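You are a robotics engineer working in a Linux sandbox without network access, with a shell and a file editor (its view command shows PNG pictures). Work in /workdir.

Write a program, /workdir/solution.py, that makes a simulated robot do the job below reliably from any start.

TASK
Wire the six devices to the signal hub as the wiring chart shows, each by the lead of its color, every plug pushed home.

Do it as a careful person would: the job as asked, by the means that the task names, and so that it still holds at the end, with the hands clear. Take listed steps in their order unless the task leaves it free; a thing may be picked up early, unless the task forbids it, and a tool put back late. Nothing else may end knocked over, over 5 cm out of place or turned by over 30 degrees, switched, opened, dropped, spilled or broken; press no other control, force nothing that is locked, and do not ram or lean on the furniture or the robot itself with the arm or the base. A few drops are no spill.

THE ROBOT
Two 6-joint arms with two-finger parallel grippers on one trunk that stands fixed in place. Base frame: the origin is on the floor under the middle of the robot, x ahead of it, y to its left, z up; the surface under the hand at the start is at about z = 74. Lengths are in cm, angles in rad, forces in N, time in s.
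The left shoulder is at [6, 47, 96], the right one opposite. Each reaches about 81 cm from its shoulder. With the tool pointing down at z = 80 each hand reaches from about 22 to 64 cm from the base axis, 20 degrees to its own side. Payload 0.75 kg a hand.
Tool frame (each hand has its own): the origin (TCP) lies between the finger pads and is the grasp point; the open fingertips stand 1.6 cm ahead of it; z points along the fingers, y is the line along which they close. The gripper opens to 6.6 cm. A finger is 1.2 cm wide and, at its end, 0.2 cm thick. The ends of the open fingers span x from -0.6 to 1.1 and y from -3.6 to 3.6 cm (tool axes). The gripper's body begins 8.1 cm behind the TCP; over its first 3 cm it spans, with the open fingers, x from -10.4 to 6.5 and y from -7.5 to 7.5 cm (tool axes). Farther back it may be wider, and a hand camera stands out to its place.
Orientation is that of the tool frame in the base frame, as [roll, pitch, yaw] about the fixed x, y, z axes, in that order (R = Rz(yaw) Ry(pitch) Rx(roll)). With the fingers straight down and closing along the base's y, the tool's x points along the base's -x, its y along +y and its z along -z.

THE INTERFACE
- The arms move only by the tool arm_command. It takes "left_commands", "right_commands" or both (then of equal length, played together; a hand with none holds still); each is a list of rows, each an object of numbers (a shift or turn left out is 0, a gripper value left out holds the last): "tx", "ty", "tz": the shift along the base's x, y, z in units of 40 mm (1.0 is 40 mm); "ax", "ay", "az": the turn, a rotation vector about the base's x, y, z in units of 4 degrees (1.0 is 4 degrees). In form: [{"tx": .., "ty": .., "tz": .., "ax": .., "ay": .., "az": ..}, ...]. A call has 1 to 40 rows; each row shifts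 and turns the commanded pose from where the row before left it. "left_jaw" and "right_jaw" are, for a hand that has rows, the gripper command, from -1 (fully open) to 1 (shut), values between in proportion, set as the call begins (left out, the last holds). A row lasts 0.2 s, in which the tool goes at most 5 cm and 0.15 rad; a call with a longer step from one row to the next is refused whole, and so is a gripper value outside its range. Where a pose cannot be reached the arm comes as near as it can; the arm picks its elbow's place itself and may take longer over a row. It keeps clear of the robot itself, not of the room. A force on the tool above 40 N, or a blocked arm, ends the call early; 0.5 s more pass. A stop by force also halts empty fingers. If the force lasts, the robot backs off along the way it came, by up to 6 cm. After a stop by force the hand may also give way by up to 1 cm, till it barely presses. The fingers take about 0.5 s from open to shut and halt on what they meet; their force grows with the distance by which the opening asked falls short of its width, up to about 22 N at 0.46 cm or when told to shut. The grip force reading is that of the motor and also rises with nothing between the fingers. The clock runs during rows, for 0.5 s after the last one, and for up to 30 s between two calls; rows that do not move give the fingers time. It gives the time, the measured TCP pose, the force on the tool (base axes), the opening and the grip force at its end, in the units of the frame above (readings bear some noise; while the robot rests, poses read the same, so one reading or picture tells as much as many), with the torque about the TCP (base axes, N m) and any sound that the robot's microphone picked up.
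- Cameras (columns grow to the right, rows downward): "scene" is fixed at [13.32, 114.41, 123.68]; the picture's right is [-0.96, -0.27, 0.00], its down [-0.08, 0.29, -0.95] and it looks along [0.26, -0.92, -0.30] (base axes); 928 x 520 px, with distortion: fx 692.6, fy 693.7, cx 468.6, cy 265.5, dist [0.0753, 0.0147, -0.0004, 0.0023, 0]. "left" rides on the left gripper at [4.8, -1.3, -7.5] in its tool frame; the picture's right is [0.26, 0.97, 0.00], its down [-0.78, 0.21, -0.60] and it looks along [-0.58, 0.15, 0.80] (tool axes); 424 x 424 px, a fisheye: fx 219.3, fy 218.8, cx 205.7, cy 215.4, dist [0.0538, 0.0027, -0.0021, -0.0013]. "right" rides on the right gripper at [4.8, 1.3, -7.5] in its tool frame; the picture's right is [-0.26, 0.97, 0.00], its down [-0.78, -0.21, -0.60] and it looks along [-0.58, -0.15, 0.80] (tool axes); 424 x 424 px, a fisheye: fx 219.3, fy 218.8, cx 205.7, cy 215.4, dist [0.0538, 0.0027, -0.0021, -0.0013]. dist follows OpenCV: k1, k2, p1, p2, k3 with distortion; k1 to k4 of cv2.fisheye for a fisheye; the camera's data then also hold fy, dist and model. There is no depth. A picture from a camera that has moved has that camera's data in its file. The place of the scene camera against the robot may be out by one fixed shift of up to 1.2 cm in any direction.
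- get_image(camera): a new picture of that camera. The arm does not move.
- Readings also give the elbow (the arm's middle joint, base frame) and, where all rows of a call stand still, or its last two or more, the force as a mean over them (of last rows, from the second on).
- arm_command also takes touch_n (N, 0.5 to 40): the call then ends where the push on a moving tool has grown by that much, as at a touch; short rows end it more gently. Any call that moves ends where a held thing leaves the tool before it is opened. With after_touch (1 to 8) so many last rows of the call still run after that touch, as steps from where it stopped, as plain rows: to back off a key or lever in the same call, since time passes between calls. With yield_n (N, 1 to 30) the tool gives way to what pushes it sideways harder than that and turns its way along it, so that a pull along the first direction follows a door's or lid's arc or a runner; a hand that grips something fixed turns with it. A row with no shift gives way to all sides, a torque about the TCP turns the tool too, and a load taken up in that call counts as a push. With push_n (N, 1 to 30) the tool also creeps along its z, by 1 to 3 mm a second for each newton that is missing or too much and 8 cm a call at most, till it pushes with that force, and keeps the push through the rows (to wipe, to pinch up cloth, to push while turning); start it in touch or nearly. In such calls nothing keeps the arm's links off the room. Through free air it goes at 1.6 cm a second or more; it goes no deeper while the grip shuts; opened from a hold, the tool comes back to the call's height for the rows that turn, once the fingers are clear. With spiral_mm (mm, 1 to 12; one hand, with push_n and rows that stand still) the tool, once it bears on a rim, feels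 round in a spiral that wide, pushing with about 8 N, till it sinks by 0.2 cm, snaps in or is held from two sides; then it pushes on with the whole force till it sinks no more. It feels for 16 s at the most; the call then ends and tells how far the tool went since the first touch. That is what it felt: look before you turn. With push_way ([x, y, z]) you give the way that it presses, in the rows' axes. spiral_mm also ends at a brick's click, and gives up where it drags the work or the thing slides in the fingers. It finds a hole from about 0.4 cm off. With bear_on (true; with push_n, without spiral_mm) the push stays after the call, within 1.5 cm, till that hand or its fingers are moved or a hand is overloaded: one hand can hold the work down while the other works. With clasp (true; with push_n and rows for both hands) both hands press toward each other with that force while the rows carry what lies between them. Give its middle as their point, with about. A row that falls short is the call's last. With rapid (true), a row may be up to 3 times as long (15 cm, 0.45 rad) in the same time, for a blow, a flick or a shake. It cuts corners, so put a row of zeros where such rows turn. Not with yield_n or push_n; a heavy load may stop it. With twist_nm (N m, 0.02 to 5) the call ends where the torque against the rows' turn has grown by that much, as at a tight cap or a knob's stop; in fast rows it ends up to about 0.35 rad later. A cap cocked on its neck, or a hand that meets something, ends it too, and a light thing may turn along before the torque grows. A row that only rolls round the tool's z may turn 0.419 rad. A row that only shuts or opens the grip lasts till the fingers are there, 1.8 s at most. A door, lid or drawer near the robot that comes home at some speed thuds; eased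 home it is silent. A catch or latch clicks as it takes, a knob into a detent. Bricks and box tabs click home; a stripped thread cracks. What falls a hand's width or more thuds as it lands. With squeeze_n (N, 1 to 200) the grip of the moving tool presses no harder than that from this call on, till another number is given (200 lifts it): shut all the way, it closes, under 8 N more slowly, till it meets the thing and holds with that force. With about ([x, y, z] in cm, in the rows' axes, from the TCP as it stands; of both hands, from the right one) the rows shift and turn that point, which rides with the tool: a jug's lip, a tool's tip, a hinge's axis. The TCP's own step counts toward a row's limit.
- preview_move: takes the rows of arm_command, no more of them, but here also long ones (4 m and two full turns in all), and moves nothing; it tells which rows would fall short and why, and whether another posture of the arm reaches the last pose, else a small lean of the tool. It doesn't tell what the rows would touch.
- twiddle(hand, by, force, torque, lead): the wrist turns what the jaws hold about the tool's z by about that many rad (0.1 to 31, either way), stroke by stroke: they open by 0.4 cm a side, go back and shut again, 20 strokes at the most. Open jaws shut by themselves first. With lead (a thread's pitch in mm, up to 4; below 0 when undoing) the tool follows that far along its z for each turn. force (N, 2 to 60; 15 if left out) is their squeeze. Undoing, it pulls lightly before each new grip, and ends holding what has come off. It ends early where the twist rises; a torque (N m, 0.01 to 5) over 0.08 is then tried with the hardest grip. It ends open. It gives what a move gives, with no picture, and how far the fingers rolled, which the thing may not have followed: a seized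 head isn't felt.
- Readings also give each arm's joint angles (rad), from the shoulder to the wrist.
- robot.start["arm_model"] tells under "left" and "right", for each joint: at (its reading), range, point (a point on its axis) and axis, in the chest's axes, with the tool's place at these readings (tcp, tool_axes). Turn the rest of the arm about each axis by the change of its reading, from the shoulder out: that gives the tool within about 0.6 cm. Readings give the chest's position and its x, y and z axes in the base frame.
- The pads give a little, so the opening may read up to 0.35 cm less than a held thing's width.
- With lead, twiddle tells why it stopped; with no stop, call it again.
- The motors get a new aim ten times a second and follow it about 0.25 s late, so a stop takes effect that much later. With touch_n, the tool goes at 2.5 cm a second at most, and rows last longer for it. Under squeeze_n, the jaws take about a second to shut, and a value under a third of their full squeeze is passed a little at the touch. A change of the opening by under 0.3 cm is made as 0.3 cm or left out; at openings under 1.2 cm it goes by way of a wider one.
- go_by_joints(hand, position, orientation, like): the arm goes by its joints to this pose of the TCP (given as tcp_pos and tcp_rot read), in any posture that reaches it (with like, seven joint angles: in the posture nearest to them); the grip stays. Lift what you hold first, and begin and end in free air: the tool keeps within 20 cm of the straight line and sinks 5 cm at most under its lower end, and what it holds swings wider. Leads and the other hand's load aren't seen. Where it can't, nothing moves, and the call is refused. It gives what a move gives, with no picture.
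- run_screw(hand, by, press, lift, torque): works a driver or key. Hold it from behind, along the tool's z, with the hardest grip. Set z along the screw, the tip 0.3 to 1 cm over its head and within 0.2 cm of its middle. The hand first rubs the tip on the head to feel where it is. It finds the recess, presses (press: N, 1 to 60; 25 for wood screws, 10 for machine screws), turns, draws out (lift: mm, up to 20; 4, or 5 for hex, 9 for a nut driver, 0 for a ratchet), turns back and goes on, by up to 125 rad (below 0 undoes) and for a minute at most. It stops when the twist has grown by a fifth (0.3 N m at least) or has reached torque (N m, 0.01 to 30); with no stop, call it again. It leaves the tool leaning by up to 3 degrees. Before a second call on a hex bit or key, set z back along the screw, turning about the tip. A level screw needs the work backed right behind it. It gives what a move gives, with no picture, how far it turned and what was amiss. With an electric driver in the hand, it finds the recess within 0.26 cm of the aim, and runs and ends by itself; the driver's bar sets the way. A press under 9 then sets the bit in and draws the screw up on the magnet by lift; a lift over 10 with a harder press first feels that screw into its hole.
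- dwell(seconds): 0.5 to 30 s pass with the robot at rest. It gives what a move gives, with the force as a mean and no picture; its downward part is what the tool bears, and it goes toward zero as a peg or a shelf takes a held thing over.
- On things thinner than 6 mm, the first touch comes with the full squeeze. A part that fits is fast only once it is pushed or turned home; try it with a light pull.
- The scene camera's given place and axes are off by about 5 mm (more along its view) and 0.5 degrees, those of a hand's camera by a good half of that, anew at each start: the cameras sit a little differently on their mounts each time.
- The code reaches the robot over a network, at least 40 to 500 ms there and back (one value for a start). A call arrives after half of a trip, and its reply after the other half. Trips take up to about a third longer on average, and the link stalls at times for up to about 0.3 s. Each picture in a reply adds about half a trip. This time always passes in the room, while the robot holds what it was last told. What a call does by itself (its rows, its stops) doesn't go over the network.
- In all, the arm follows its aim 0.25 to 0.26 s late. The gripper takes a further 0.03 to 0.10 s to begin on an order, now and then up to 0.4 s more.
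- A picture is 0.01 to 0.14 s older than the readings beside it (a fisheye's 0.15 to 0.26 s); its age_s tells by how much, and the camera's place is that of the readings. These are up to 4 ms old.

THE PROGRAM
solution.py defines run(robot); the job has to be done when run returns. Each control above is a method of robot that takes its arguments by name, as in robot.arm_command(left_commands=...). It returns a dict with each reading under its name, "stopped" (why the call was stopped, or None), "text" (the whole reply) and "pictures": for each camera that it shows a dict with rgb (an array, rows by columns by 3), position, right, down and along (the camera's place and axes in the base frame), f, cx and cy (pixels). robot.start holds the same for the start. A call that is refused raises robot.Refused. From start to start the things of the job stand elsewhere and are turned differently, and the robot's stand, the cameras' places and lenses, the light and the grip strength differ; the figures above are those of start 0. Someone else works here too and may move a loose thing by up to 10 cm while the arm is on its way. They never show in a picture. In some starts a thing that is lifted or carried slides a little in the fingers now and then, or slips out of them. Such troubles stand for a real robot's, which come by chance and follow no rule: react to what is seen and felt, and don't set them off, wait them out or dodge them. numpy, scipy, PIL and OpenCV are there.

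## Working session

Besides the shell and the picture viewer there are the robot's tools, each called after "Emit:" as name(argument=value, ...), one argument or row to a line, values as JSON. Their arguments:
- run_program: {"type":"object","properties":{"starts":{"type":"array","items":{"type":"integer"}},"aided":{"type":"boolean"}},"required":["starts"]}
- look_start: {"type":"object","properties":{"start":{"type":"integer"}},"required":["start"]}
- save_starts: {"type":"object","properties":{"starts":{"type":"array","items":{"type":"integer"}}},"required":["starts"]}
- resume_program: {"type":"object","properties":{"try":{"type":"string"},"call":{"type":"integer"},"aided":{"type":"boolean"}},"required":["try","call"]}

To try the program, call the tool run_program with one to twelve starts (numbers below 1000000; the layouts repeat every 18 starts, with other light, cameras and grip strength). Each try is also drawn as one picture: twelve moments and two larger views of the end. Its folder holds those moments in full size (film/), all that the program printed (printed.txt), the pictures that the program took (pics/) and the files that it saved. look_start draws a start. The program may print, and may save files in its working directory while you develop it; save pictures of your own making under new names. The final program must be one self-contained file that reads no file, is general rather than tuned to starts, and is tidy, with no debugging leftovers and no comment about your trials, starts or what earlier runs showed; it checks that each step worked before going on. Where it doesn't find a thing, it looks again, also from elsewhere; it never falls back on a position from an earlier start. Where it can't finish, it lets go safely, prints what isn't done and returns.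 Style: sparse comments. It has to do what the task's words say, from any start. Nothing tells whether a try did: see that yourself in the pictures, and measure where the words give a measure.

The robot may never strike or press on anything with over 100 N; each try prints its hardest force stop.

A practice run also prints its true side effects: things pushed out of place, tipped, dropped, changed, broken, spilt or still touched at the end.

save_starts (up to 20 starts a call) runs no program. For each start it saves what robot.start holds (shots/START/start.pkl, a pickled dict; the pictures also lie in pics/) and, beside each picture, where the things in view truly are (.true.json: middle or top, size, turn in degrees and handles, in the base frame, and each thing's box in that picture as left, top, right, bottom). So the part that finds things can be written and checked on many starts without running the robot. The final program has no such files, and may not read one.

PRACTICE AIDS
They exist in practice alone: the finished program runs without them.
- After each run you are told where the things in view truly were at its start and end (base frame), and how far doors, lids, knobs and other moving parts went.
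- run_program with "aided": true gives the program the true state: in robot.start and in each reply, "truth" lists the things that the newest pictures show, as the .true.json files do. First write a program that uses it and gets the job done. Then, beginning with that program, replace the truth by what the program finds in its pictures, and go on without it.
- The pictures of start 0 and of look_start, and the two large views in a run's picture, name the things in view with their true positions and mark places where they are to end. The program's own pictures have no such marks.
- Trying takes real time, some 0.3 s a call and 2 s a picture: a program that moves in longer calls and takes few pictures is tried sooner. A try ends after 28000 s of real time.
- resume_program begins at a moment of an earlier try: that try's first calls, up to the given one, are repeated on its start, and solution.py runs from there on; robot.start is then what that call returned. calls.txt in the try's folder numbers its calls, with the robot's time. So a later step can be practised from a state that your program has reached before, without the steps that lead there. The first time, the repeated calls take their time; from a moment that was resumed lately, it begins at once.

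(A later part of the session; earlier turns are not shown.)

```bash
cd /workdir && cat core.py
```

```text
import itertools

import cv2
import numpy as np
from scipy.spatial.transform import Rotation as Rot

# Panel frame: x into the sockets' face, y along the row to the left, z up from the socket row.
SOCKET_Y = np.array([32.5, 24.5, 16.5, 8.5, 5.1, 1.7, -1.7, -5.1, -8.5, -16.5, -24.5, -32.5])
IS_PORT = np.array([0] * 3 + [1] * 6 + [0] * 3)
SOCKETS = np.stack([np.where(IS_PORT, -0.08, -0.16), SOCKET_Y, np.zeros(12)], 1)
RAIL_HOLES = np.array([[-0.025, 1.27 * (i + 0.5), -3.92] for i in range(-28, 28)])
TABLE = -4.475
PANEL_GUESS = np.array([52.0, 0.0, 74.0 - TABLE])
DEG = np.pi / 180
# Tool frame, y measured outward from the pad: three edges of a finger, and its whole outline from the camera.
FINGER_EDGES = np.array([[[0.55, -0.04, 1.54], [-0.12, -0.06, 1.49]], [[-0.12, -0.06, 1.49], [-2.09, 0.48, -4.0]],
                         [[0.79, 0.25, 1.5], [1.49, 1.66, -1.9]]])
FINGER_HULL = np.array([[0.7, -0.05, 1.6], [-0.15, -0.06, 1.55], [-2.2, 0.45, -4.0], [-2.5, 0.8, -8.0], [1.6, 0.6, -4.0],
                        [0.8, 0.27, 1.55], [1.55, 1.7, -1.9], [1.6, 2.9, -3.0], [1.0, 4.2, -4.0], [1.0, 4.2, -8.0]])
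STIFFNESS = np.array([200.0, 170.0, 240.0, 60.0, 60.0, 30.0])
DEAD_BAND = np.array([4.8, 0.28, 8.7, 2.2, 2.0, 5.3]) * 1e-3
WRIST_TO_TCP = 20.0


class Failed(Exception):
    pass


def rotvec(v):
    return cv2.Rodrigues(np.asarray(v, float))[0]


def log_rot(m):
    return Rot.from_matrix(m).as_rotvec()


def level_frame(yaw, pitch=0.0, roll=0.0):
    return rotvec([0, 0, yaw]) @ rotvec([0, pitch, 0]) @ rotvec([roll, 0, 0])


def hand_frame(yaw, tilt, roll=0.0):
    """Tool axes with the fingers down and leaning forward by tilt along the heading yaw."""
    return level_frame(yaw, 0, roll) @ rotvec([0, -tilt, 0]) @ np.diag([-1.0, 1.0, -1.0])


def camera_axes(picture):
    return Rot.from_matrix(np.array([picture['right'], picture['down'], picture['along']]).T).as_matrix()


def wrap(a):
    return (a + np.pi) % (2 * np.pi) - np.pi


def solve(residuals, prior, start=None, rounds=8, scale=2.0):
    """Robust least squares with a zero-mean prior of the given spreads; gives the fit and its covariance."""
    prior = np.asarray(prior, float)
    x = np.zeros(len(prior)) if start is None else np.array(start, float)
    for _ in range(rounds):
        r = residuals(x)
        jac = np.stack([(residuals(x + 1e-5 * e) - r) / 1e-5 for e in np.eye(len(x))], 1)
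        w = 1 / (1 + (r / scale) ** 2)
        info = jac.T @ (jac * w[:, None]) + np.diag(prior ** -2.0)
        step = np.linalg.solve(info, jac.T @ (w * r) + x / prior ** 2)
        x = x - step
        if np.abs(step / prior).max() < 1e-3:
            break
    return x, np.linalg.inv(info)


class View:
    """A fisheye picture with the pose of the tool that carries the camera."""

    def __init__(self, picture, mount, tcp, axes, opening):
        self.rgb = np.asarray(picture['rgb'], np.float32)
        self.gray = self.rgb.mean(2)
        self.focal = np.array([picture['f'], picture['fy']])
        self.centre = np.array([picture['cx'], picture['cy']])
        self.dist = np.asarray(picture['dist'], float)
        self.mount, self.opening = mount, opening
        self.place(tcp, axes)
        self.mask_fingers()

    def place(self, tcp, axes):
        self.tcp, self.axes = tcp, axes
        self.eye, self.look = tcp + axes @ self.mount[0], axes @ self.mount[1]

    def bend(self, t):
        k = self.dist
        return 1 + t * t * (k[0] + t * t * (k[1] + t * t * (k[2] + t * t * k[3])))

    def project(self, points, nudge=None):
        eye, look = self.eye, self.look
        if nudge is not None:
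            turn = rotvec(nudge[3:])
            eye, look = self.tcp + nudge[:3] + turn @ (eye - self.tcp), turn @ look
        c = (np.asarray(points, float) - eye) @ look
        r = np.hypot(c[..., 0], c[..., 1]) + 1e-9
        t = np.minimum(np.arctan2(r, c[..., 2]), 1.6)
        return c[..., :2] * (t * self.bend(t) / r)[..., None] * self.focal + self.centre

    def rays(self, pixels):
        m = (np.asarray(pixels, float) - self.centre) / self.focal
        r = np.hypot(m[..., 0], m[..., 1]) + 1e-9
        t = r
        for _ in range(8):
            t = r / self.bend(t)
        return np.concatenate([m * (np.sin(t) / r)[..., None], np.cos(t)[..., None]], -1) @ self.look.T

    def inside(self, pixels, margin=3):
        size = np.array(self.gray.shape[::-1]) - 1
        return (((pixels > margin) & (pixels < size - margin)).all(-1)
                & (np.linalg.norm(pixels - self.centre, axis=-1) < 1.13 * self.focal[0] - margin))

    def sample(self, pixels, image=None, mode=cv2.INTER_CUBIC):
        uv = pixels.astype(np.float32)
        return cv2.remap(self.gray if image is None else image, uv[..., 0], uv[..., 1], mode)

    def finger_points(self, points, side):
        return self.tcp + (points * [1, side, 1] + [0, side * self.opening / 2, 0]) @ self.axes.T

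    def mask_fingers(self):
        mask = np.zeros(self.gray.shape, np.uint8)
        for side in (-1, 1):
            outline = self.project(self.finger_points(FINGER_HULL, side))
            cv2.fillConvexPoly(mask, cv2.convexHull(outline.round().astype(np.int32)), 1)
        self.fingers = cv2.dilate(mask, np.ones((3, 3)))

    def clear(self, pixels, margin=3):
        u, v = np.moveaxis(np.clip(pixels.round().astype(int), 0, np.array(self.gray.shape[::-1]) - 1), -1, 0)
        return self.inside(pixels, margin) & (self.fingers[v, u] == 0)

    def nudge(self, v):
        self.place(self.tcp + v[:3], rotvec(v[3:]) @ self.axes)


def find_edges(view, image, points, normals, reach):
    """For each outline point the nearby step down (in colour, any step) across it: pixel, direction, height."""
    pixels = view.project(points)
    way = view.project(points + 0.02 * normals) - pixels
    way /= np.linalg.norm(way, axis=1, keepdims=True)
    along = np.stack([-way[:, 1], way[:, 0]], 1)
    steps = np.arange(-reach - 1.5, reach + 1.6, 0.5)
    lines = pixels[:, None] + steps[None, :, None] * way[:, None]
    profile = np.mean([view.sample(lines + s * along[:, None], image) for s in (-1, 0, 1)], 0)
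    drop = profile[:, :-4] - profile[:, 4:]
    if drop.ndim == 3:
        drop = np.linalg.norm(drop, axis=2)
    steps = steps[2:-2]
    peak = (drop[:, 1:-1] >= drop[:, :-2]) & (drop[:, 1:-1] >= drop[:, 2:])
    best = np.argmax(peak * drop[:, 1:-1] * np.exp(-0.5 * (steps[1:-1] / reach) ** 2), 1) + 1
    rows = np.arange(len(points))
    a, b, c = drop[rows, best - 1], drop[rows, best], drop[rows, best + 1]
    offset = steps[best] + 0.5 * np.clip((a - c) / (2 * (a - 2 * b + c) - 1e-6), -1, 1)
    return pixels + offset[:, None] * way, way, b * peak[rows, best - 1] * view.inside(pixels)


def fit_mount(view):
    """The camera's true place on the gripper, from where it sees the fingers' edges."""
    spans = [(a, b, np.linspace(0.1, 0.9, n)[:, None]) for (a, b), n in zip(FINGER_EDGES, (5, 14, 14))]
    points, ahead, inner = (np.vstack([view.finger_points(p, side) for side in (-1, 1)]) for p in (
        np.vstack([a + t * (b - a) for a, b, t in spans]), np.vstack([b + 0 * t for a, b, t in spans]),
        np.tile([0, 0.9, -1], (33, 1))))
    image, start, fits = -60 * np.log(view.gray + 15), (view.tcp, view.axes), []
    for guess in (0, -0.6, 0.6):
        x = np.r_[guess * view.look[:, 2], 0, 0, 0]
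        for reach in (12, 8, 5, 3, 2, 1.5):
            view.nudge(x)
            normals = np.cross(ahead - points, points - view.eye)
            normals *= np.sign(((points - inner) * normals).sum(1))[:, None] / np.linalg.norm(normals, axis=1)[:, None]
            edges, way, height = find_edges(view, image, points, normals, reach)
            view.place(*start)
            weight = np.clip(height / 15, 0, 1)
            x, _ = solve(lambda v: ((view.project(points, v) - edges) * way).sum(1) * weight / (0.2 * reach),
                         [0.3] * 3 + [0.004] * 3, x, rounds=4, scale=1)
        fits.append((np.mean((np.abs(((view.project(points, x) - edges) * way).sum(1)) < 0.5) & (weight > 0.3)), x))
    share, x = max(fits, key=lambda f: f[0])
    view.nudge(x)
    mount = start[1].T @ (view.eye - start[0]), start[1].T @ view.look
    view.place(*start)
    return mount, share


def face_grid(centre, half_y, half_z, per_cm):
    ny, nz = int(round(half_y * per_cm)), int(round(half_z * per_cm))
    z, y = np.meshgrid(-np.arange(-nz, nz + 1) / per_cm, -np.arange(-ny, ny + 1) / per_cm, indexing='ij')
    return np.stack([np.zeros_like(y), y, z], -1) + centre


def disc_template(radii, shades, per_cm):
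    n = int(np.ceil(radii[-1] * per_cm))
    r = np.hypot(*np.mgrid[-n:n + 1, -n:n + 1]) / per_cm
    t = np.full_like(r, shades[-1])
    for radius, shade in list(zip(radii, shades))[-2::-1]:
        w = np.clip((radius - r) * per_cm / 1.5 + 0.5, 0, 1)
        t = t * (1 - w) + shade * w
    return t.astype(np.float32)


PER_CM = 16
DOT = disc_template([0.3, 0.9], [0, 1], PER_CM)
RING = disc_template([0.3, 0.78, 1.1], [0, 1, 0.2], PER_CM)
EYE = disc_template([0.3, 0.55], [0, 1], PER_CM)
HOLE = disc_template([0.2, 0.42], [0, 1], PER_CM)


def find_marks(view, template, centre, half_y, half_z, least, contrast):
    """Places on the panel's face near centre that look like the template: rows of y, z, likeness."""
    half = template.shape[0] // 2 / PER_CM
    pixels = view.project(face_grid(centre, half_y + half, half_z + half, PER_CM))
    image = view.sample(pixels)
    like = cv2.matchTemplate(image, template, cv2.TM_CCOEFF_NORMED)
    flat = template - template.mean()
    depth = cv2.matchTemplate(image, flat / (flat ** 2).sum(), cv2.TM_CCORR)
    unseen = cv2.matchTemplate((~view.clear(pixels)).astype(np.float32), np.ones_like(template), cv2.TM_CCORR)
    peak = (like == cv2.dilate(like, np.ones((7, 7)))) & (like > least) & (depth > contrast) & (unseen < 0.5)
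    found = []
    for i, j in np.argwhere(peak[1:-1, 1:-1]) + 1:
        di, dj = [(a - c) / (2 * (a - 2 * like[i, j] + c) - 1e-9)
                  for a, c in ((like[i - 1, j], like[i + 1, j]), (like[i, j - 1], like[i, j + 1]))]
        found.append([centre[1] - (j + dj - like.shape[1] // 2) / PER_CM,
                      centre[2] - (i + di - like.shape[0] // 2) / PER_CM, like[i, j]])
    return np.array(found).reshape(-1, 3)


def match_row(marks):
    """The largest set of marks (y, z, likeness, is a port) that fits the socket row: {socket: mark}."""
    best, best_score = {}, 0
    for a, b in itertools.combinations(range(len(marks)), 2):
        dy, dz = marks[a, :2] - marks[b, :2]
        if abs(dy) < 2.2 or abs(dz / dy) > 0.4:
            continue
        for i, j in itertools.chain(zip(range(11), range(1, 12)), zip(range(1, 12), range(11))):
            if (IS_PORT[i] != marks[a, 3] or IS_PORT[j] != marks[b, 3] or abs(marks[a, 0] - SOCKET_Y[i]) > 18
                    or not 0.6 < dy / (SOCKET_Y[i] - SOCKET_Y[j]) < 1.6):
                continue
            row = {i: a, j: b}
            for n in sorted(set(range(12)) - {i, j}, key=lambda n: abs(SOCKET_Y[n] - SOCKET_Y[i])):
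                near = sorted(row, key=lambda m: abs(SOCKET_Y[m] - SOCKET_Y[n]))[:3]
                y = np.polyval(np.polyfit(SOCKET_Y[near], marks[[row[m] for m in near], 0], 1), SOCKET_Y[n])
                z = np.polyval(np.polyfit(*marks[list(row.values()), :2].T, 1), y)
                gap = abs(SOCKET_Y[near[0]] - SOCKET_Y[n])
                miss = np.hypot((marks[:, 0] - y) / (0.3 + 0.2 * gap), (marks[:, 1] - z) / (0.2 + 0.03 * gap))
                miss[marks[:, 3] != IS_PORT[n]] = 9
                if miss.min() < 1 and miss.argmin() not in row.values():
                    row[n] = miss.argmin()
            if len(row) > best_score:
                best, best_score = row, len(row)
    return best


def first_fix(view):
    """Finds the socket row anywhere ahead; gives the nudge that brings the view's pose onto the panel frame."""
    marks = np.vstack([np.c_[m, np.full(len(m), kind)] for kind, m in enumerate(
        find_marks(view, t, np.zeros(3), 50, 11, 0.68, 25) for t in (DOT, RING))])
    row = match_row(marks)
    if len(row) < 7 or len(set(IS_PORT[list(row)])) < 2:
        return None
    points = SOCKETS[list(row)]
    pixels = view.project(np.c_[np.zeros(len(row)), marks[list(row.values()), :2]])
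    x, _ = solve(lambda v: (view.project(points, v) - pixels).ravel() / 0.3, [8, 8, 0.6, 0.15, 0.15, 0.15], rounds=25)
    return x if np.median(np.linalg.norm(view.project(points, x) - pixels, axis=1)) < 0.6 else None


def panel_fix(view, prior, empty):
    """The nudge that fits the view to the empty sockets and the rail's holes, the surest marks first."""
    marks = [(i, SOCKETS[i], RING if IS_PORT[i] else DOT, 0.75, 25, 0.2) for i in empty]
    marks += [(-1, p, HOLE, 0.68, 12, 0.4) for p in RAIL_HOLES]
    marks = [m for m in marks if np.linalg.norm(m[1] - view.eye) < (33 if m[0] < 0 else 45)
             and abs(m[1][1] - view.eye[1]) < -2.2 * view.eye[0] and view.clear(view.project(m[1]), 0)]
    start, root = (view.tcp, view.axes), np.linalg.cholesky(prior)
    x, cov, seen = np.zeros(6), prior, []

    def window(point):
        sight = point - view.eye
        on_face = ((np.eye(3) - np.outer(sight / sight[0], [1, 0, 0]))[1:]
                   @ np.c_[np.eye(3), np.cross(np.eye(3), point - view.tcp).T])
        return 2.5 * np.sqrt(np.diag(on_face @ cov @ on_face.T)) + 0.15

    while marks:
        doubt = np.array([window(m[1])[0] / (0.8 if m[3] <= 0.7 else 3.0) for m in marks])
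        if doubt.min() > 1:
            break
        now = doubt <= max(0.6, np.sort(doubt)[:3].max() * (doubt.min() > 0.6))
        for n in np.flatnonzero(now):
            index, point, template, least, contrast, noise = marks[n]
            size = window(point)
            wide = index >= 0 and size.max() >= 0.7
            found = find_marks(view, template if wide or index < 0 else EYE, point, *size, least, contrast)
            if len(found):
                cost = (((found[:, :2] - point[1:]) / size) ** 2).sum(1) - 5 * found[:, 2]
                seen.append((index, point, view.project(np.r_[point[0], found[cost.argmin(), :2]]), noise))
            elif wide and least > 0.7:
                marks[n], now[n] = (index, point, template, 0.7, contrast, noise), False
        marks = list(itertools.compress(marks, ~now))
        if seen:
            points, pixels, noise = (np.array([s[k] for s in seen]) for k in (1, 2, 3))
            view.place(*start)
            x, cov = solve(lambda v: ((view.project(points, root @ v) - pixels) / noise[:, None]).ravel(), np.ones(6), x)
            cov = root @ cov @ root.T
            view.nudge(root @ x)
    good = [s[0] for s in seen if np.linalg.norm(view.project(s[1]) - s[2]) < 3 * s[3]]
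    view.place(*start)
    sockets = [i for i in good if i >= 0]
    return dict(sockets=sockets, holes=len(good) - len(sockets), cov=cov, nudge=root @ x, surprise=np.linalg.norm(x),
                sound=len(good) + 3 * len(sockets) >= 7 and len(good) > 0.6 * len(seen))


class Chain:
    """Kinematics of one arm in the base frame."""

    def __init__(self, model, chest):
        self.used = [i for i, (low, high) in enumerate(model['range']) if high > low]
        self.at, self.range = np.array(model['at'])[self.used], np.array(model['range'])[self.used]
        self.points = np.array(model['point'])[self.used] + chest
        self.axes = np.array(model['axis'])[self.used]
        self.axes /= np.linalg.norm(self.axes, axis=1, keepdims=True)
        self.tcp = np.array(model['tcp']) + chest
        self.tool = Rot.from_matrix(np.array(model['tool_axes']).T).as_matrix()

    def forward(self, q):
        turn, shift, axes, points = np.eye(3), np.zeros(3), [], []
        for axis, point, angle in zip(self.axes, self.points, q - self.at):
            axes.append(turn @ axis)
            points.append(turn @ point + shift)
            step = rotvec(axis * angle)
            turn, shift = turn @ step, shift + turn @ (point - step @ point)
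        tcp, axes = turn @ self.tcp + shift, np.array(axes)
        return tcp, turn @ self.tool, np.vstack([np.cross(axes, tcp - np.array(points)).T, axes.T])

    def inverse(self, tcp, tool, q):
        weight = np.array([1, 1, 1, 20, 20, 20])
        for _ in range(40):
            p, r, jac = self.forward(q)
            miss = np.r_[tcp - p, log_rot(tool @ r.T)] * weight
            if np.linalg.norm(miss) < 3e-3:
                break
            jac = jac * weight[:, None]
            step = np.linalg.solve(jac.T @ jac + 0.05 * np.eye(6), jac.T @ miss)
            q = q + step * min(1, 0.5 / np.abs(step).max())
            q[2] = max(q[2], 0.45)
        return q, np.linalg.norm(miss)


def eased(length, speed):
    """Shares of a way that slow down at its end, so that the soft joints do not swing past."""
    pieces = [0.25]
    while sum(pieces) < length:
        pieces.append(min(2 * pieces[-1], speed))
    return np.cumsum(pieces[::-1]) / sum(pieces)


class Arm:
    """One arm, posed in the panel frame.

    A Kalman filter holds what the readings lack: the joints' offsets, the panel's shift and turn, and a local rest.
    """
    LOCAL = np.array([0.1] * 3 + [0.3 * DEG] * 3)

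    def __init__(self, robot, side):
        start = robot.start
        self.robot, self.side, self.sign = robot, side, 1 if side == 'left' else -1
        self.chain = Chain(start['arm_model'][side], np.array(start['chest position']))
        self.state = np.zeros(18)
        self.cov = np.diag(np.r_[np.array([1, 0.5, 0.7, 3.5, 2.5, 2.5]) * DEG, 8, 8, 0.35, 0.003, 0.003, 0.05,
                                 self.LOCAL] ** 2)
        self.lead, self.heard = np.zeros(6), ''
        self.read(start)
        picture = start['pictures'][side]
        self.given_mount = (self.read_axes.T @ (picture['position'] - self.read_tcp),
                            self.read_axes.T @ camera_axes(picture))
        self.mount, self.mount_share = fit_mount(View(picture, self.given_mount, np.zeros(3), np.eye(3), self.opening))

    def read(self, reply):
        self.q = np.array(reply[self.side + '_joint angles'])[self.chain.used]
        self.opening = reply[self.side + '_opening']
        self.force = np.array(reply[self.side + '_force'])
        self.heard += reply.get('heard') or ''
        self.note(np.array(reply[self.side + '_tcp_pos']), Rot.from_euler('xyz', reply[self.side + '_tcp_rot']).as_matrix())

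    def note(self, read_tcp, read_axes):
        self.read_tcp, self.read_axes = read_tcp, read_axes
        p, r, _ = self.chain.forward(self.q)
        self.mismatch = read_tcp - p - PANEL_GUESS, read_axes @ r.T

    def pose(self, q=None):
        p, r, _ = self.chain.forward((self.q if q is None else q) + self.state[:6])
        turn = rotvec(self.state[9:12])
        return (turn @ (p + self.mismatch[0] + self.state[6:9]) + self.state[12:15],
                rotvec(self.state[15:]) @ turn @ self.mismatch[1] @ r)

    def joints_for(self, tcp, axes):
        """Joint angles for a pose, always with the wrist bent to the same side; None where it is out of reach."""
        turn = rotvec(self.state[9:12])
        p = turn.T @ (tcp - self.state[12:15]) - self.state[6:9] - self.mismatch[0]
        r = self.mismatch[1].T @ turn.T @ rotvec(-self.state[15:]) @ axes
        q, miss = self.chain.inverse(p, r, self.q + self.state[:6])
        if q[4] < self.state[4]:
            q[3:] = q[3:] * [1, -1, 1] + [np.pi, 0, np.pi]
        q = np.r_[q[:3], wrap(q[3:])] - self.state[:6]
        return q if miss < 0.3 else None

    def ease(self, poses):
        """How far these neighbouring poses keep from the joints' limits and from a straight wrist."""
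        joints = [self.joints_for(*pose) for pose in poses]
        if any(q is None for q in joints):
            return -1
        joints = np.array(joints)
        room = np.minimum(joints - self.chain.range[:, 0], self.chain.range[:, 1] - joints)
        return min(room[:, 3::2].min(), 4 * room.min(), joints[:, 4].min(), 1.5 - np.ptp(joints[:, 3::2], axis=0).max())

    def look(self):
        picture = self.robot.get_image(camera=self.side)['pictures'][self.side]
        axes = camera_axes(picture) @ self.given_mount[1].T
        self.note(picture['position'] - axes @ self.given_mount[0], axes)
        return View(picture, self.mount, *self.pose(), self.opening)

    def sensitivity(self):
        panel = np.eye(6)
        panel[:3, 3:] = np.cross(np.eye(3), self.pose()[0]).T
        return np.c_[self.chain.forward(self.q + self.state[:6])[2], panel, np.eye(6)]

    def learn(self, view, nudge, cov):
        """Takes in a fix of the view's pose, and moves the view there."""
        h = self.sensitivity()
        prior = h @ self.cov @ h.T
        gain = self.cov @ h.T @ np.linalg.inv(prior)
        view.nudge(nudge)
        for _ in range(4):
            tcp, axes = self.pose()
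            self.state += gain @ np.r_[view.tcp - tcp, log_rot(view.axes @ axes.T)]
        rest = np.eye(18) - gain @ h
        self.cov = rest @ self.cov @ rest.T + gain @ cov @ gain.T

    def see(self, empty, view=None):
        view, h = view or self.look(), self.sensitivity()
        view.fix = panel_fix(view, h @ self.cov @ h.T, empty)
        if view.fix['sound']:
            self.learn(view, view.fix['nudge'], view.fix['cov'])
        return view

    def moved(self, reply):
        before = self.q
        self.read(reply)
        keep = np.exp(-np.linalg.norm((self.q - before) * [3, 3, 3, 1, 1, 1]) - 0.02)
        fade = np.r_[np.ones(12), np.full(6, keep)]
        self.state *= fade
        self.cov = self.cov * np.outer(fade, fade) + np.diag(np.r_[np.zeros(12), (1 - keep ** 2) * self.LOCAL ** 2])
        if reply['stopped']:
            self.lead = np.zeros(6)
        return reply

    def command(self, rows, opening=None, **options):
        if opening is not None:
            options[self.side + '_jaw'] = float(np.clip(1 - opening / 3.3, -1, 1))
        return self.moved(self.robot.arm_command(**{self.side + '_commands': rows}, **options))

    def go_by_joints(self, q):
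        tcp, axes, _ = self.chain.forward(q)
        like = np.zeros(7)
        like[self.chain.used] = q
        self.lead = np.zeros(6)
        try:
            return self.moved(self.robot.go_by_joints(
                hand=self.side, position=(tcp + self.mismatch[0] + PANEL_GUESS).tolist(), like=like.tolist(),
                orientation=Rot.from_matrix(self.mismatch[1] @ axes).as_euler('xyz').tolist()))
        except self.robot.Refused as refusal:
            raise Failed(str(refusal)) from None

    def way(self, q0, q1, shares):
        """Joint angles along a straight line of the TCP; the wrist turns evenly and stays bent while it swings."""
        p0, p1 = self.chain.forward(q0)[0], self.chain.forward(q1)[0]
        for share in shares:
            q = q0 + share * (q1 - q0)
            q[4] += max(min(0.45, 0.4 * abs(q1[3] - q0[3])) - q[4], 0) * abs(np.sin(np.pi * share)) ** 0.5
            for _ in range(3):
                p, _, jac = self.chain.forward(q)
                jac = jac[:3, :3]
                q[:3] += np.linalg.solve(jac.T @ jac + 4 * np.eye(3), jac.T @ (p0 + share * (p1 - p0) - p))
            yield q

    def move(self, tcp, axes, **options):
        q = self.joints_for(tcp, axes)
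        if q is None:
            raise Failed('out of reach')
        if self.q[4] < 0.03 and np.abs(q - self.q).max() > 1:
            self.go_by_joints(np.r_[self.q[:3], q[3], 0.4, self.q[5] + self.q[3] - q[3]])
        return self.follow(q, **options)

    def follow(self, q1, speed=3.0, force=None, **options):
        """Goes to joint angles, leading each joint by its friction and by what the wanted force bends it."""
        q0 = self.q
        (p0, r0, _), (p1, r1, jac) = self.chain.forward(q0), self.chain.forward(q1)
        length = max(np.linalg.norm(p1 - p0), speed / 0.1 * np.linalg.norm(log_rot(r1 @ r0.T)),
                     speed / 0.16 * np.abs(q1 - q0).max(), 0.3 * (force is not None))
        far = np.linalg.norm(p1 - p0) > 4 or np.abs(q1 - q0).max() > 0.5
        shares = eased(length, speed)
        path = [q0] + list(self.way(q0, q1, shares))
        rates = q1 - (path[-min(4, len(path))] if far else q0)
        band = DEAD_BAND.copy()
        band[1] *= np.linalg.norm((p1 - WRIST_TO_TCP * r1[:, 2] - self.chain.points[1])[:2])
        lead = np.where(np.abs(rates) > 5e-4, np.sign(rates) * band, np.clip(self.lead, -band, band))
        if force is not None:
            lead = lead + jac[:3].T @ force / 100 / STIFFNESS
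        aims = [self.chain.forward(q + self.lead + s * (lead - self.lead))[:2] for q, s in zip(path, np.r_[0, shares])]
        rows = []
        for (pa, ra), (pb, rb) in zip(aims, aims[1:]):
            step = np.r_[(pb - pa) / 4, log_rot(rb @ ra.T) / DEG / 4]
            count = int(max(np.linalg.norm(step[:3]) / 1.2, np.linalg.norm(step[3:]) / 2.1)) + 1
            rows += [dict(zip(('tx', 'ty', 'tz', 'ax', 'ay', 'az'), map(float, step / count)))] * count
        for first in range(0, len(rows), 40):
            reply = self.command(rows[first:first + 40], **options)
            if reply['stopped']:
                return reply
        short = q1 - self.q
        if np.linalg.norm((jac @ short) * [1, 1, 1, 15, 15, 15]) > 2.8 or np.abs(short).max() > 0.4:
            self.lead = np.zeros(6)
        elif force is None:
            doubt = np.where(np.abs(self.q - q0) > 2e-3, 1.0 if far else 0.6, 0.0)
            self.lead = lead + short - doubt * np.clip(short, *np.array([-1, 1]) * (0.03 if far else 0.006))
        else:
            self.lead = lead + short
        return reply
```

```bash
cd /workdir && cat plugs.py chart.py; cat rep.sh; cat ed.py; cat e6.py
```

```text
from core import *
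from scipy import ndimage

# Plug frame: origin in the middle of the body, x toward the pin.
BODY = np.array([1.575, 0.735, 0.735])
ROUNDING = 0.24
SLEEVE = [1.2, 0.5, 0.27]
TIP = BODY[0] + 1.0
HOMES = np.c_[np.full(12, -1.7), SOCKETS[:, 1:]]
EDGE_SHRINK = 0.22
COLOURS = {'red': (1, -0.5, -0.5), 'yellow': (0.5, 0.5, -1), 'green': (-0.5, 1, -0.5), 'blue': (-0.5, -0.5, 1),
           'white': (1 / 3, 1 / 3, 1 / 3), 'black': (-1 / 3, -1 / 3, -1 / 3)}


def crosses_box(eye, points, half):
    way = points - eye
    with np.errstate(divide='ignore', invalid='ignore'):
        a, b = (-half - eye) / way, (half - eye) / way
    return np.minimum(a, b).max(1) < np.maximum(a, b).min(1)


def plug_outline(eye, step=0.17):
    """Points on a plug's outline as seen from eye, with their outward normals, all in the plug frame."""
    core = BODY - ROUNDING
    points, normals = [], []
    for a in range(3):
        b, c = (a + 1) % 3, (a + 2) % 3
        for sb, sc in itertools.product((-1, 1), repeat=2):
            if (sb * eye[b] > core[b]) == (sc * eye[c] > core[c]):
                continue
            corner = np.zeros(3)
            corner[b], corner[c] = sb * core[b], sc * core[c]
            normal = np.cross(np.eye(3)[a], corner - eye)
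            normal *= np.sign(normal @ corner) / np.linalg.norm(normal)
            length = 2 * core[a] * np.linalg.norm((corner - eye)[[b, c]]) / np.linalg.norm(corner - eye)
            for t in np.linspace(-0.92, 0.92, int(length / step) + 2) * core[a]:
                points.append(corner + ROUNDING * normal + t * np.eye(3)[a])
                normals.append(normal)
    points, normals = np.array(points), np.array(normals)
    length, wide, narrow = SLEEVE
    t = np.linspace(0, 3.0, 16)
    spine = np.c_[-BODY[0] - t, 0 * t, 0 * t] - eye
    way = (points - eye) / np.linalg.norm(points - eye, axis=1, keepdims=True)
    gap = np.linalg.norm(np.cross(way[:, None], spine[None]), axis=2) - np.interp(t, [0, length], [wide, narrow])
    clear = gap.min(1) > 0.08
    points, normals = list(points[clear]), list(normals[clear])
    slope = (wide - narrow) / length
    across = np.hypot(eye[1], eye[2])
    opening = (wide + slope * (eye[0] + BODY[0])) / across
    if abs(opening) < 0.95:
        for side in (-1, 1):
            angle = np.arctan2(eye[2], eye[1]) + side * np.arccos(opening)
            out = np.array([0, np.cos(angle), np.sin(angle)])
            for t in np.linspace(0.1, length - 0.1, 6):
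                point = np.array([-BODY[0] - t, 0, 0]) + (wide - slope * t) * out
                if not crosses_box(eye, point[None], BODY)[0]:
                    points.append(point)
                    normals.append((out - [slope, 0, 0]) / np.hypot(1, slope))
    return np.array(points), np.array(normals)


def behind_pad(view, points):
    eye, points = view.mount[0], (points - view.tcp) @ view.axes
    pad = np.sign(eye[1]) * view.opening / 2
    x, _, z = (eye + (points - eye) * ((pad - eye[1]) / (points[:, 1] - eye[1] + 1e-6))[:, None]).T
    return (np.abs(x - 0.25 + 0.09 * (1.6 - z)) < 0.65 + 0.25 * (1.6 - z)) & (z < 1.75) & (z > -7)


def fit_plug(view, colour, centre, axes, roll, prior, reaches=(4, 2.5, 1.5, 1.5), held=False):
    """Fits the outline; prior gives the spreads of shift and turn along the axes, which leave out the plug's roll."""
    image = view.rgb @ np.float32(COLOURS[colour])
    if held and colour in ('black', 'white'):
        image = np.log(view.rgb + 10)
        warmth = cv2.GaussianBlur(image[..., 0] - image[..., 2], (0, 0), 1.2) * (colour == 'white')
        image = np.dstack([40 * image, 240 * warmth])
    x = np.zeros(6)

    def posed(v):
        return centre + axes @ v[:3], axes @ rotvec(v[3:] * [0, 1, 1]) @ rotvec([roll + v[3], 0, 0])

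    for reach in reaches:
        p, r = posed(x)
        points, normals = plug_outline(r.T @ (view.eye - p))
        edges, way, height = find_edges(view, image, p + points @ r.T, normals @ r.T, reach)
        if held:
            glossy = (normals @ r.T @ view.axes)[:, 1] * np.sign(view.mount[0][1]) > 0.7
            seen = ~behind_pad(view, p + points @ r.T) & ~(glossy & (points[:, 0] > -BODY[0]))
        else:
            seen = view.clear(view.project(p + points @ r.T))
        weight = np.clip((height - 4) / 10, 0, 1) * seen

        def misses(v):
            p, r = posed(v)
            return ((view.project(p + points @ r.T) - edges) * way).sum(1) - EDGE_SHRINK

        x, _ = solve(lambda v: weight * misses(v) / (0.2 * reach), prior, x, rounds=4, scale=1.5)
    good = (np.abs(misses(x)) < 0.7) & (weight > 0.3)
    return dict(colour=colour, centre=posed(x)[0], axes=axes @ rotvec(x[3:] * [0, 1, 1]), roll=roll + x[3],
                good=good, points=points @ rotvec([roll + x[3], 0, 0]).T,  # debug
                hidden=1 - seen.mean(), share=good.sum() / max(seen.sum(), (0.3 if held else 0.6) * len(seen)))


CHROMA = {'red': (0.75, -0.33, -0.43), 'yellow': (0.62, 0.42, -1.04), 'green': (-0.36, 0.42, -0.06),
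          'blue': (-0.44, -0.04, 0.48)}
MAP_PER_CM = 5
MAP = np.stack(np.meshgrid(np.arange(-34, 5, 1 / MAP_PER_CM), np.arange(-56, 56, 1 / MAP_PER_CM), [TABLE + 0.8],
                           indexing='ij'), -1)[:, :, 0]
BARE = (MAP[..., 0] < -0.5) | (np.abs(MAP[..., 1]) > 36.5)
LYING = TABLE + BODY[2]
FLAT, ANY_LIE = [0.4, 0.4, 0.08, 0.02, 0.03, 0.15], [0.4, 0.4, 0.4, 0.25, 0.2, 0.15]
SEATED = [0.3, 0.05, 0.05, 0.2, 0.03, 0.03]
CLEAR = 0.68
LEVEL, PROPPED = [(0, 0)], list(itertools.product((-15, 0, 20, 40, 60), (-30, 0, 30)))


def heading(axes):
    return np.arctan2(axes[1, 0], axes[0, 0])


def dip(axes):
    """How far a plug points down; small angles count as none."""
    angle = -np.arcsin(axes[2, 0])
    return angle * (abs(angle) > 8 * DEG)


def on_map(layer, points):
    cells = (np.asarray(points)[..., :2] - MAP[0, 0, :2]) * MAP_PER_CM
    return ndimage.map_coordinates(layer, np.moveaxis(cells, -1, 0), order=1, mode='nearest')


def colour_maps(view):
    """How much each spot of the table looks like each lead's colour, judged against the bare table round it."""
    pixels = view.project(MAP)
    seen = BARE & view.clear(pixels) & (np.linalg.norm(MAP - view.eye, axis=-1) < 2.6 * (view.eye[2] - TABLE) + 4)
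    image = np.log(np.maximum(view.sample(pixels, view.rgb), 0) + 8)
    image -= np.median(image[seen], 0) if seen.any() else 0
    light = image.mean(2)
    chroma = image - light[..., None]
    grey = np.clip(2 - np.linalg.norm(chroma, axis=2) / 0.14, 0, 1)
    weight = (seen * (grey > 0.9)).astype(np.float32)
    for spread in (0.6, 0.25, 0.1):
        ground = (cv2.GaussianBlur(light * weight, (0, 0), 1.8 * MAP_PER_CM)
                  / (cv2.GaussianBlur(weight, (0, 0), 1.8 * MAP_PER_CM) + 1e-4))
        weight = (seen * (grey > 0.9) / (1 + ((light - ground) / spread) ** 4)).astype(np.float32)
    maps = {'white': np.clip((light - ground) / 0.15, 0, 1) * grey, 'black': np.clip((ground - light) / 0.6, 0, 1) * grey}
    for colour, way in CHROMA.items():
        share = chroma @ np.float32(way) / np.dot(way, way)
        cosine = share * np.linalg.norm(way) / (np.linalg.norm(chroma, axis=2) + 1e-6)
        maps[colour] = np.clip(share / 0.55, 0, 1) * np.clip((cosine - 0.78) / 0.1, 0, 1)
    return {c: (m * seen).astype(np.float32) for c, m in maps.items()}, seen


def along_sight(view, points, z=MAP[0, 0, 2]):
    return view.eye + (points - view.eye) * (z - view.eye[2]) / (points[..., 2:] - view.eye[2])


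def seek_plug(view, colour, spot, lies):
    """Poses of a plug that rests near a spot, ranked by the strength of the outline and the cord behind it."""
    image = cv2.GaussianBlur(view.rgb @ np.float32(COLOURS[colour]), (0, 0), 0.8)
    shifts = np.array([[a, b, 0] for a in np.arange(-1.2, 1.3, 0.2) for b in np.arange(-0.6, 0.7, 0.15)])
    poses = []
    for (pitch, roll), yaw in itertools.product(np.array(lies) * DEG, np.arange(-180, 180, 12) * DEG):
        rolled = level_frame(yaw, pitch, roll)
        height = max(np.abs(rolled[2]) @ (BODY - ROUNDING) + ROUNDING, TIP * np.sin(pitch) + 0.15)
        middle = along_sight(view, spot, TABLE + height)
        centres = middle + shifts @ level_frame(yaw).T
        points, normals = plug_outline(rolled.T @ (view.eye - middle), 0.33)
        inner, outer = (view.sample(view.project(centres[:, None] + (points + s * normals) @ rolled.T), image, cv2.INTER_LINEAR)
                        for s in (-0.17, 0.17))
        edge = np.tanh((inner - outer) / 15).mean(1)
        pose = dict(colour=colour, centre=centres[edge.argmax()], axes=level_frame(yaw, pitch), roll=roll)
        poses.append((edge.max() + 0.2 * cord_behind(view, pose), edge.max(), pose))
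    return sorted(poses, key=lambda p: -p[0])


def cord_behind(view, plug):
    tail = np.array([[[a, b, 0] for a in (2.6, 3.1, 3.6, 4.1)] for b in (-0.3, 0, 0.3)]) @ plug['axes'].T
    behind, ahead = (on_map(view.maps[plug['colour']], along_sight(view, plug['centre'] + s * tail)).max(0).mean()
                     for s in (-1, 1))
    return behind - ahead


def rate_plug(view, pose, prior, edge=1.0):
    """Fits a plug from a rough pose; its worth tells how surely it is one, and lies so."""
    plug = fit_plug(view, pose['colour'], pose['centre'], pose['axes'], pose['roll'], prior, (3, 2, 1.5, 1.5))
    middle = np.array([[a, b, 0] for a in np.linspace(-1.1, 1.1, 5) for b in (-0.3, 0, 0.3)]) @ plug['axes'].T
    fill = on_map(view.maps[plug['colour']], along_sight(view, plug['centre'] + middle)).mean()
    plug['worth'] = (plug['share'] * min(fill / 0.7, 1) * min(edge / 0.8, 1) - 0.6 * plug['hidden']
                     - 0.1 * (1 - cord_behind(view, plug)) - 0.1 * (prior is ANY_LIE))
    plug['range'] = np.linalg.norm(plug['centre'] - view.eye)
    return plug


def plug_fits(view, colour, spot, lies):
    poses = seek_plug(view, colour, spot, lies)
    trials = [(poses[0], FLAT), (poses[0], ANY_LIE)] if lies is LEVEL else [(pose, ANY_LIE) for pose in poses[:8]]
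    return [rate_plug(view, pose, prior, edge) for (_, edge, pose), prior in trials]


def find_plugs(view, colour, lies, where):
    """Loose plugs of a colour within the masked part of the table, the clearest first."""
    disc = cv2.getStructuringElement(cv2.MORPH_ELLIPSE, (7, 7)).astype(np.float32)
    solid = cv2.filter2D(view.maps[colour], -1, disc / disc.sum())
    peaks, found = cv2.GaussianBlur(solid, (0, 0), 3) * (solid > 0.62) * where, []
    while peaks.max() > 0 and len(found) < (8 if lies is LEVEL else 3):
        spot = MAP.reshape(-1, 3)[peaks.argmax()]
        peaks[np.linalg.norm(MAP - spot, axis=-1) < 1.3] = 0
        found.append(max(plug_fits(view, colour, spot, lies), key=lambda f: f['worth']))
        if found[-1]['worth'] > 0.5:
            peaks[covered(view, found[-1]['centre'], found[-1]['axes'])] = 0
    return distinct(found)


def covered(view, centre, axes):
    """The part of the table that a plug hides."""
    ends = (along_sight(view, centre + np.outer([-2.6, 1.6], axes[:, 0])) - MAP[0, 0])[:, 1::-1] * MAP_PER_CM
    mask = np.zeros(MAP.shape[:2], np.uint8)
    return cv2.line(mask, *map(tuple, ends.round().astype(int).tolist()), 1, round(2.4 * MAP_PER_CM)) > 0


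def distinct(plugs):
    kept = []
    for plug in sorted(plugs, key=lambda p: p['range'] / 200 - p['worth']):
        gaps = [np.abs((plug['centre'] - k['centre']) @ k['axes'])[:2] for k in kept]
        if all((gap > [2.2, 1.1]).any() for gap in gaps):
            kept.append(plug)
    return kept
from plugs import *
from scipy.optimize import linear_sum_assignment, minimize

# Board frame: u to the right, v up the leaning board.
BOARD_LEAN = 30 * DEG
ROW_V = 23.0 - 3.45 * np.arange(6)
NAME_U, NAME_WIDTH = -10.8, 11.8
BAR_U, BAR_DROP = 9.5, 0.73
DIGIT_U, DIGIT_HEIGHT = 16.85, 1.9
BAR_TINTS = {'red': (-0.35, -1.3, -1.35), 'yellow': (-0.1, -0.2, -1.15), 'green': (-1.25, -0.6, -1.1),
             'blue': (-1.3, -0.9, -0.3), 'white': (0, 0, 0), 'black': (-1.5, -1.5, -1.5)}


def on_board(board, u, v):
    x, y, yaw = board
    return np.stack([0 * u, -u, v], -1) @ level_frame(yaw, BOARD_LEAN).T + [x, y, TABLE]


def board_grid(board, u, v, half_u, half_v):
    _, du, dv = np.moveaxis(face_grid(np.zeros(3), half_u, half_v, PER_CM), -1, 0)
    return on_board(board, u - du, v + dv)


def find_board(views):
    """Place and turn of the chart, by the pattern of its boxes, bars and dark fields."""
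    v, u = np.mgrid[2:30:0.25, -18.5:20.5:0.25]
    row = np.abs(v[..., None] - ROW_V).min(-1)
    bar = np.abs(v[..., None] - ROW_V + BAR_DROP).min(-1)
    shade = np.select([(row < 1.5) & (np.abs(u - DIGIT_U) < 2.9), (bar < 0.4) & (np.abs(u - 5) < 9),
                       (row < 0.65) & (np.abs(u - NAME_U) < 5.9), (np.abs(v - 28.6) < 1.1) & (np.abs(u + 5) < 12.4)],
                      [0.15, 0.5, 0.65, 0.55], 1.0)

    def unlikeness(board, step):
        model, total = cv2.GaussianBlur(shade, (0, 0), 0.5 * step)[::step, ::step], 0
        for view in views:
            pixels = view.project(on_board(board, u[::step, ::step], v[::step, ::step]))
            seen = view.clear(pixels)
            if seen.mean() > 0.3:
                total -= np.corrcoef(view.sample(pixels, mode=cv2.INTER_LINEAR)[seen], model[seen])[0, 1]
        return total / len(views)

    guesses = itertools.product(np.arange(6.0, 21), np.arange(-20.0, 24, 2), np.arange(-16, 17, 4) * DEG)
    fits = [minimize(unlikeness, guess, (1,), 'Nelder-Mead', options=dict(
        initial_simplex=guess + np.diag([0.5, 0.5, 0.03], -1)[:, :3], xatol=0.01, fatol=1e-3))
        for guess in sorted(guesses, key=lambda g: unlikeness(g, 3))[:5]]
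    return min(fits, key=lambda f: f.fun).x


def patches(views, points):
    """Pictures of a grid of points from the views that show them all, the nearest first."""
    views = sorted(views, key=lambda v: np.linalg.norm(points.mean((0, 1)) - v.eye))
    return [v.sample(v.project(points), v.rgb) for v in views if v.clear(v.project(points)).all()]


def label_grids(socket):
    """Where a port's number, or the two lines of a device's name, are printed."""
    places = [(1.75, 0.9, 0.8)] if IS_PORT[socket] else [(2.77, 2.65, 0.6), (1.47, 2.65, 0.6)]
    return [face_grid(SOCKETS[socket] + [0, 0, z], half_y, half_z, PER_CM) for z, half_y, half_z in places]


def label_template(socket, views):
    """A socket's label as it would look on the chart."""
    lines = [patches(views, grid) for grid in label_grids(socket)]
    if not all(lines):
        return None
    lines = [line[0].mean(2) for line in lines]
    if IS_PORT[socket]:
        scale = DIGIT_HEIGHT / 1.2
        return cv2.resize(lines[0], None, fx=scale, fy=scale)
    words = []
    for line in lines:
        line = line / np.percentile(line, 75)
        ink = np.flatnonzero(line[3:-3].min(0) <= 0.5 * (1 + line[3:-3].min()))
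        words.append(np.pad(line[:, ink[0]:ink[-1] + 1], ((0, 0), (3, 3)), constant_values=1))
    name = np.hstack(words)
    scale = min(NAME_WIDTH * PER_CM / (name.shape[1] - 6), 2.2)
    return cv2.resize(name, None, fx=scale, fy=scale)


def text_likeness(field, templates):
    def strokes(image):
        return image - cv2.GaussianBlur(image, (0, 0), 4)

    return [0 if t is None else cv2.matchTemplate(strokes(field.mean(2)), strokes(cv2.GaussianBlur(t, (0, 0), 1.5)),
                                                  cv2.TM_CCOEFF_NORMED).max() for t in templates]


def bar_likeness(field, tints):
    shades = np.log(np.maximum(field, 0).mean(1) + 8)
    shades -= np.percentile(shades, 90, axis=0)
    middle = shades[len(shades) // 2 - 2:len(shades) // 2 + 3].mean(0)
    return np.exp(-np.linalg.norm(middle - np.array(tints), axis=1))


def read_chart(chart_views, label_views):
    """Each lead's two sockets, by matching the chart's rows to the printed labels; also how clear the reading is."""
    board = find_board(chart_views)
    devices, ports = np.flatnonzero(IS_PORT == 0), np.flatnonzero(IS_PORT)

    def column(likeness, models, u, drop, *size):
        rows = [patches(chart_views, board_grid(board, u, v - drop, *size)) for v in ROW_V]
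        return [np.mean([likeness(field, models) for field in fields] or [np.zeros(6)], 0) for fields in rows]

    tables = [column(bar_likeness, list(BAR_TINTS.values()), BAR_U, BAR_DROP, 1.5, 1.0),
              column(text_likeness, [label_template(s, label_views) for s in devices], NAME_U, 0, 6.8, 1.6),
              column(text_likeness, [label_template(s, label_views) for s in ports], DIGIT_U, 0, 2.0, 1.6)]
    columns, margins = [], []
    for table in np.array(tables):
        columns.append(linear_sum_assignment(-table)[1])
        table = table[:, columns[-1]]
        swaps = np.diag(table) + np.diag(table)[:, None] - table - table.T
        margins.append(min((swaps + np.eye(6)).min(), np.diag(table).min() - 0.3))
    read_chart.debug = board, tables, margins  # debug
    return {list(BAR_TINTS)[c]: (int(devices[d]), int(ports[p])) for c, d, p in zip(*columns)}, min(margins)
#!/bin/bash
# rep.sh RUN : one line per action
for d in runs/$1_start*; do echo "--- $d"; python3 - $d <<'P'
import sys,re
out=[]
for l in open(sys.argv[1]+'/log.txt'):
    w=l.replace('[',' ').replace(']',' ').split()
    if l.startswith('===='): out.append('%s %s(%.0f,%.0f)>%s@%s'%(w[1][0],w[2],float(w[3]),float(w[4]),w[6],w[7]+('' if w[8]=='0' else '/'+w[8])))
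    elif l.startswith('CHART'): out.append('chart'+('' if all(k in l for k in ("'yellow': (0, 3)","'black': (1, 5)","'red': (2, 4)","'white': (9, 6)","'blue': (10, 8)","'green': (11, 7)")) else ' WRONG')+' '+' '.join(w[-3:]))
    elif not out: continue
    elif l.startswith('FAILED'): out[-1]+=' !!'+l.strip()[6:70]
    elif w[:1]==['hoist']: out[-1]+=' ^'+w[3]
    elif w[:1]==['spiral']: out[-1]+=' sp'+('*' if 'snap' in l else '')
    elif w[:1]==['push'] and 'snap' in l: out[-1]+=' p'+w[1]+'*'
    elif w[:1]==['seat']: out[-1]+=' ok'
    elif w[:1]==['CHECK']: out.append('%s:%s'%(w[1],w[3]))
    elif w[:1]==['AGAIN']: out[-1]+=' again '+w[3]
    elif w[:1]==['firm'] and len(w)>8: out[-1]+=' FIRMSTOP'
    elif w[:2]==['lay','spot']: out[-1]+=' lay'+re.sub(r'\s+','',re.search(r'\[(.*?)\]',l).group(0))
    elif l.startswith(('END','Traceback')) or re.match(r'\S*(Error|Failed|Refused)',l): out.append(l.strip()[:150])
print('; '.join(o for o in out if not re.fullmatch(r'\d+:\S+',o)))
P
done
def sub(f,a,b):
    s=open(f).read(); assert s.count(a)==1,(f,a,s.count(a)); open(f,'w').write(s.replace(a,b))
def between(f,a,b,new):
    s=open(f).read(); assert s.count(a)==1,(f,a,s.count(a)); i=s.index(a); j=s.index(b,i+1) if b else len(s); open(f,'w').write(s[:i]+new+s[j:])
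from job import *
import job,skills,os
def work(robot,log,S):
    rng=np.random.default_rng(S); when=set(rng.choice(np.arange(3,100),3,replace=False).tolist()); n=[0]; go=Hand.go
    def go2(self,tcp,axes,*a,**k):
        go(self,tcp,axes,*a,**k)
        if self.holding() and self.pose()[0][2]>0:
            n[0]+=1
            if n[0] in when:
                self.command([{}]*4,opening=2.6); self.command([{}]*3,opening=0)
                raise Failed('DROP at %s'%self.pose()[0].round())
    Hand.go=go2
    job.run(robot)
```

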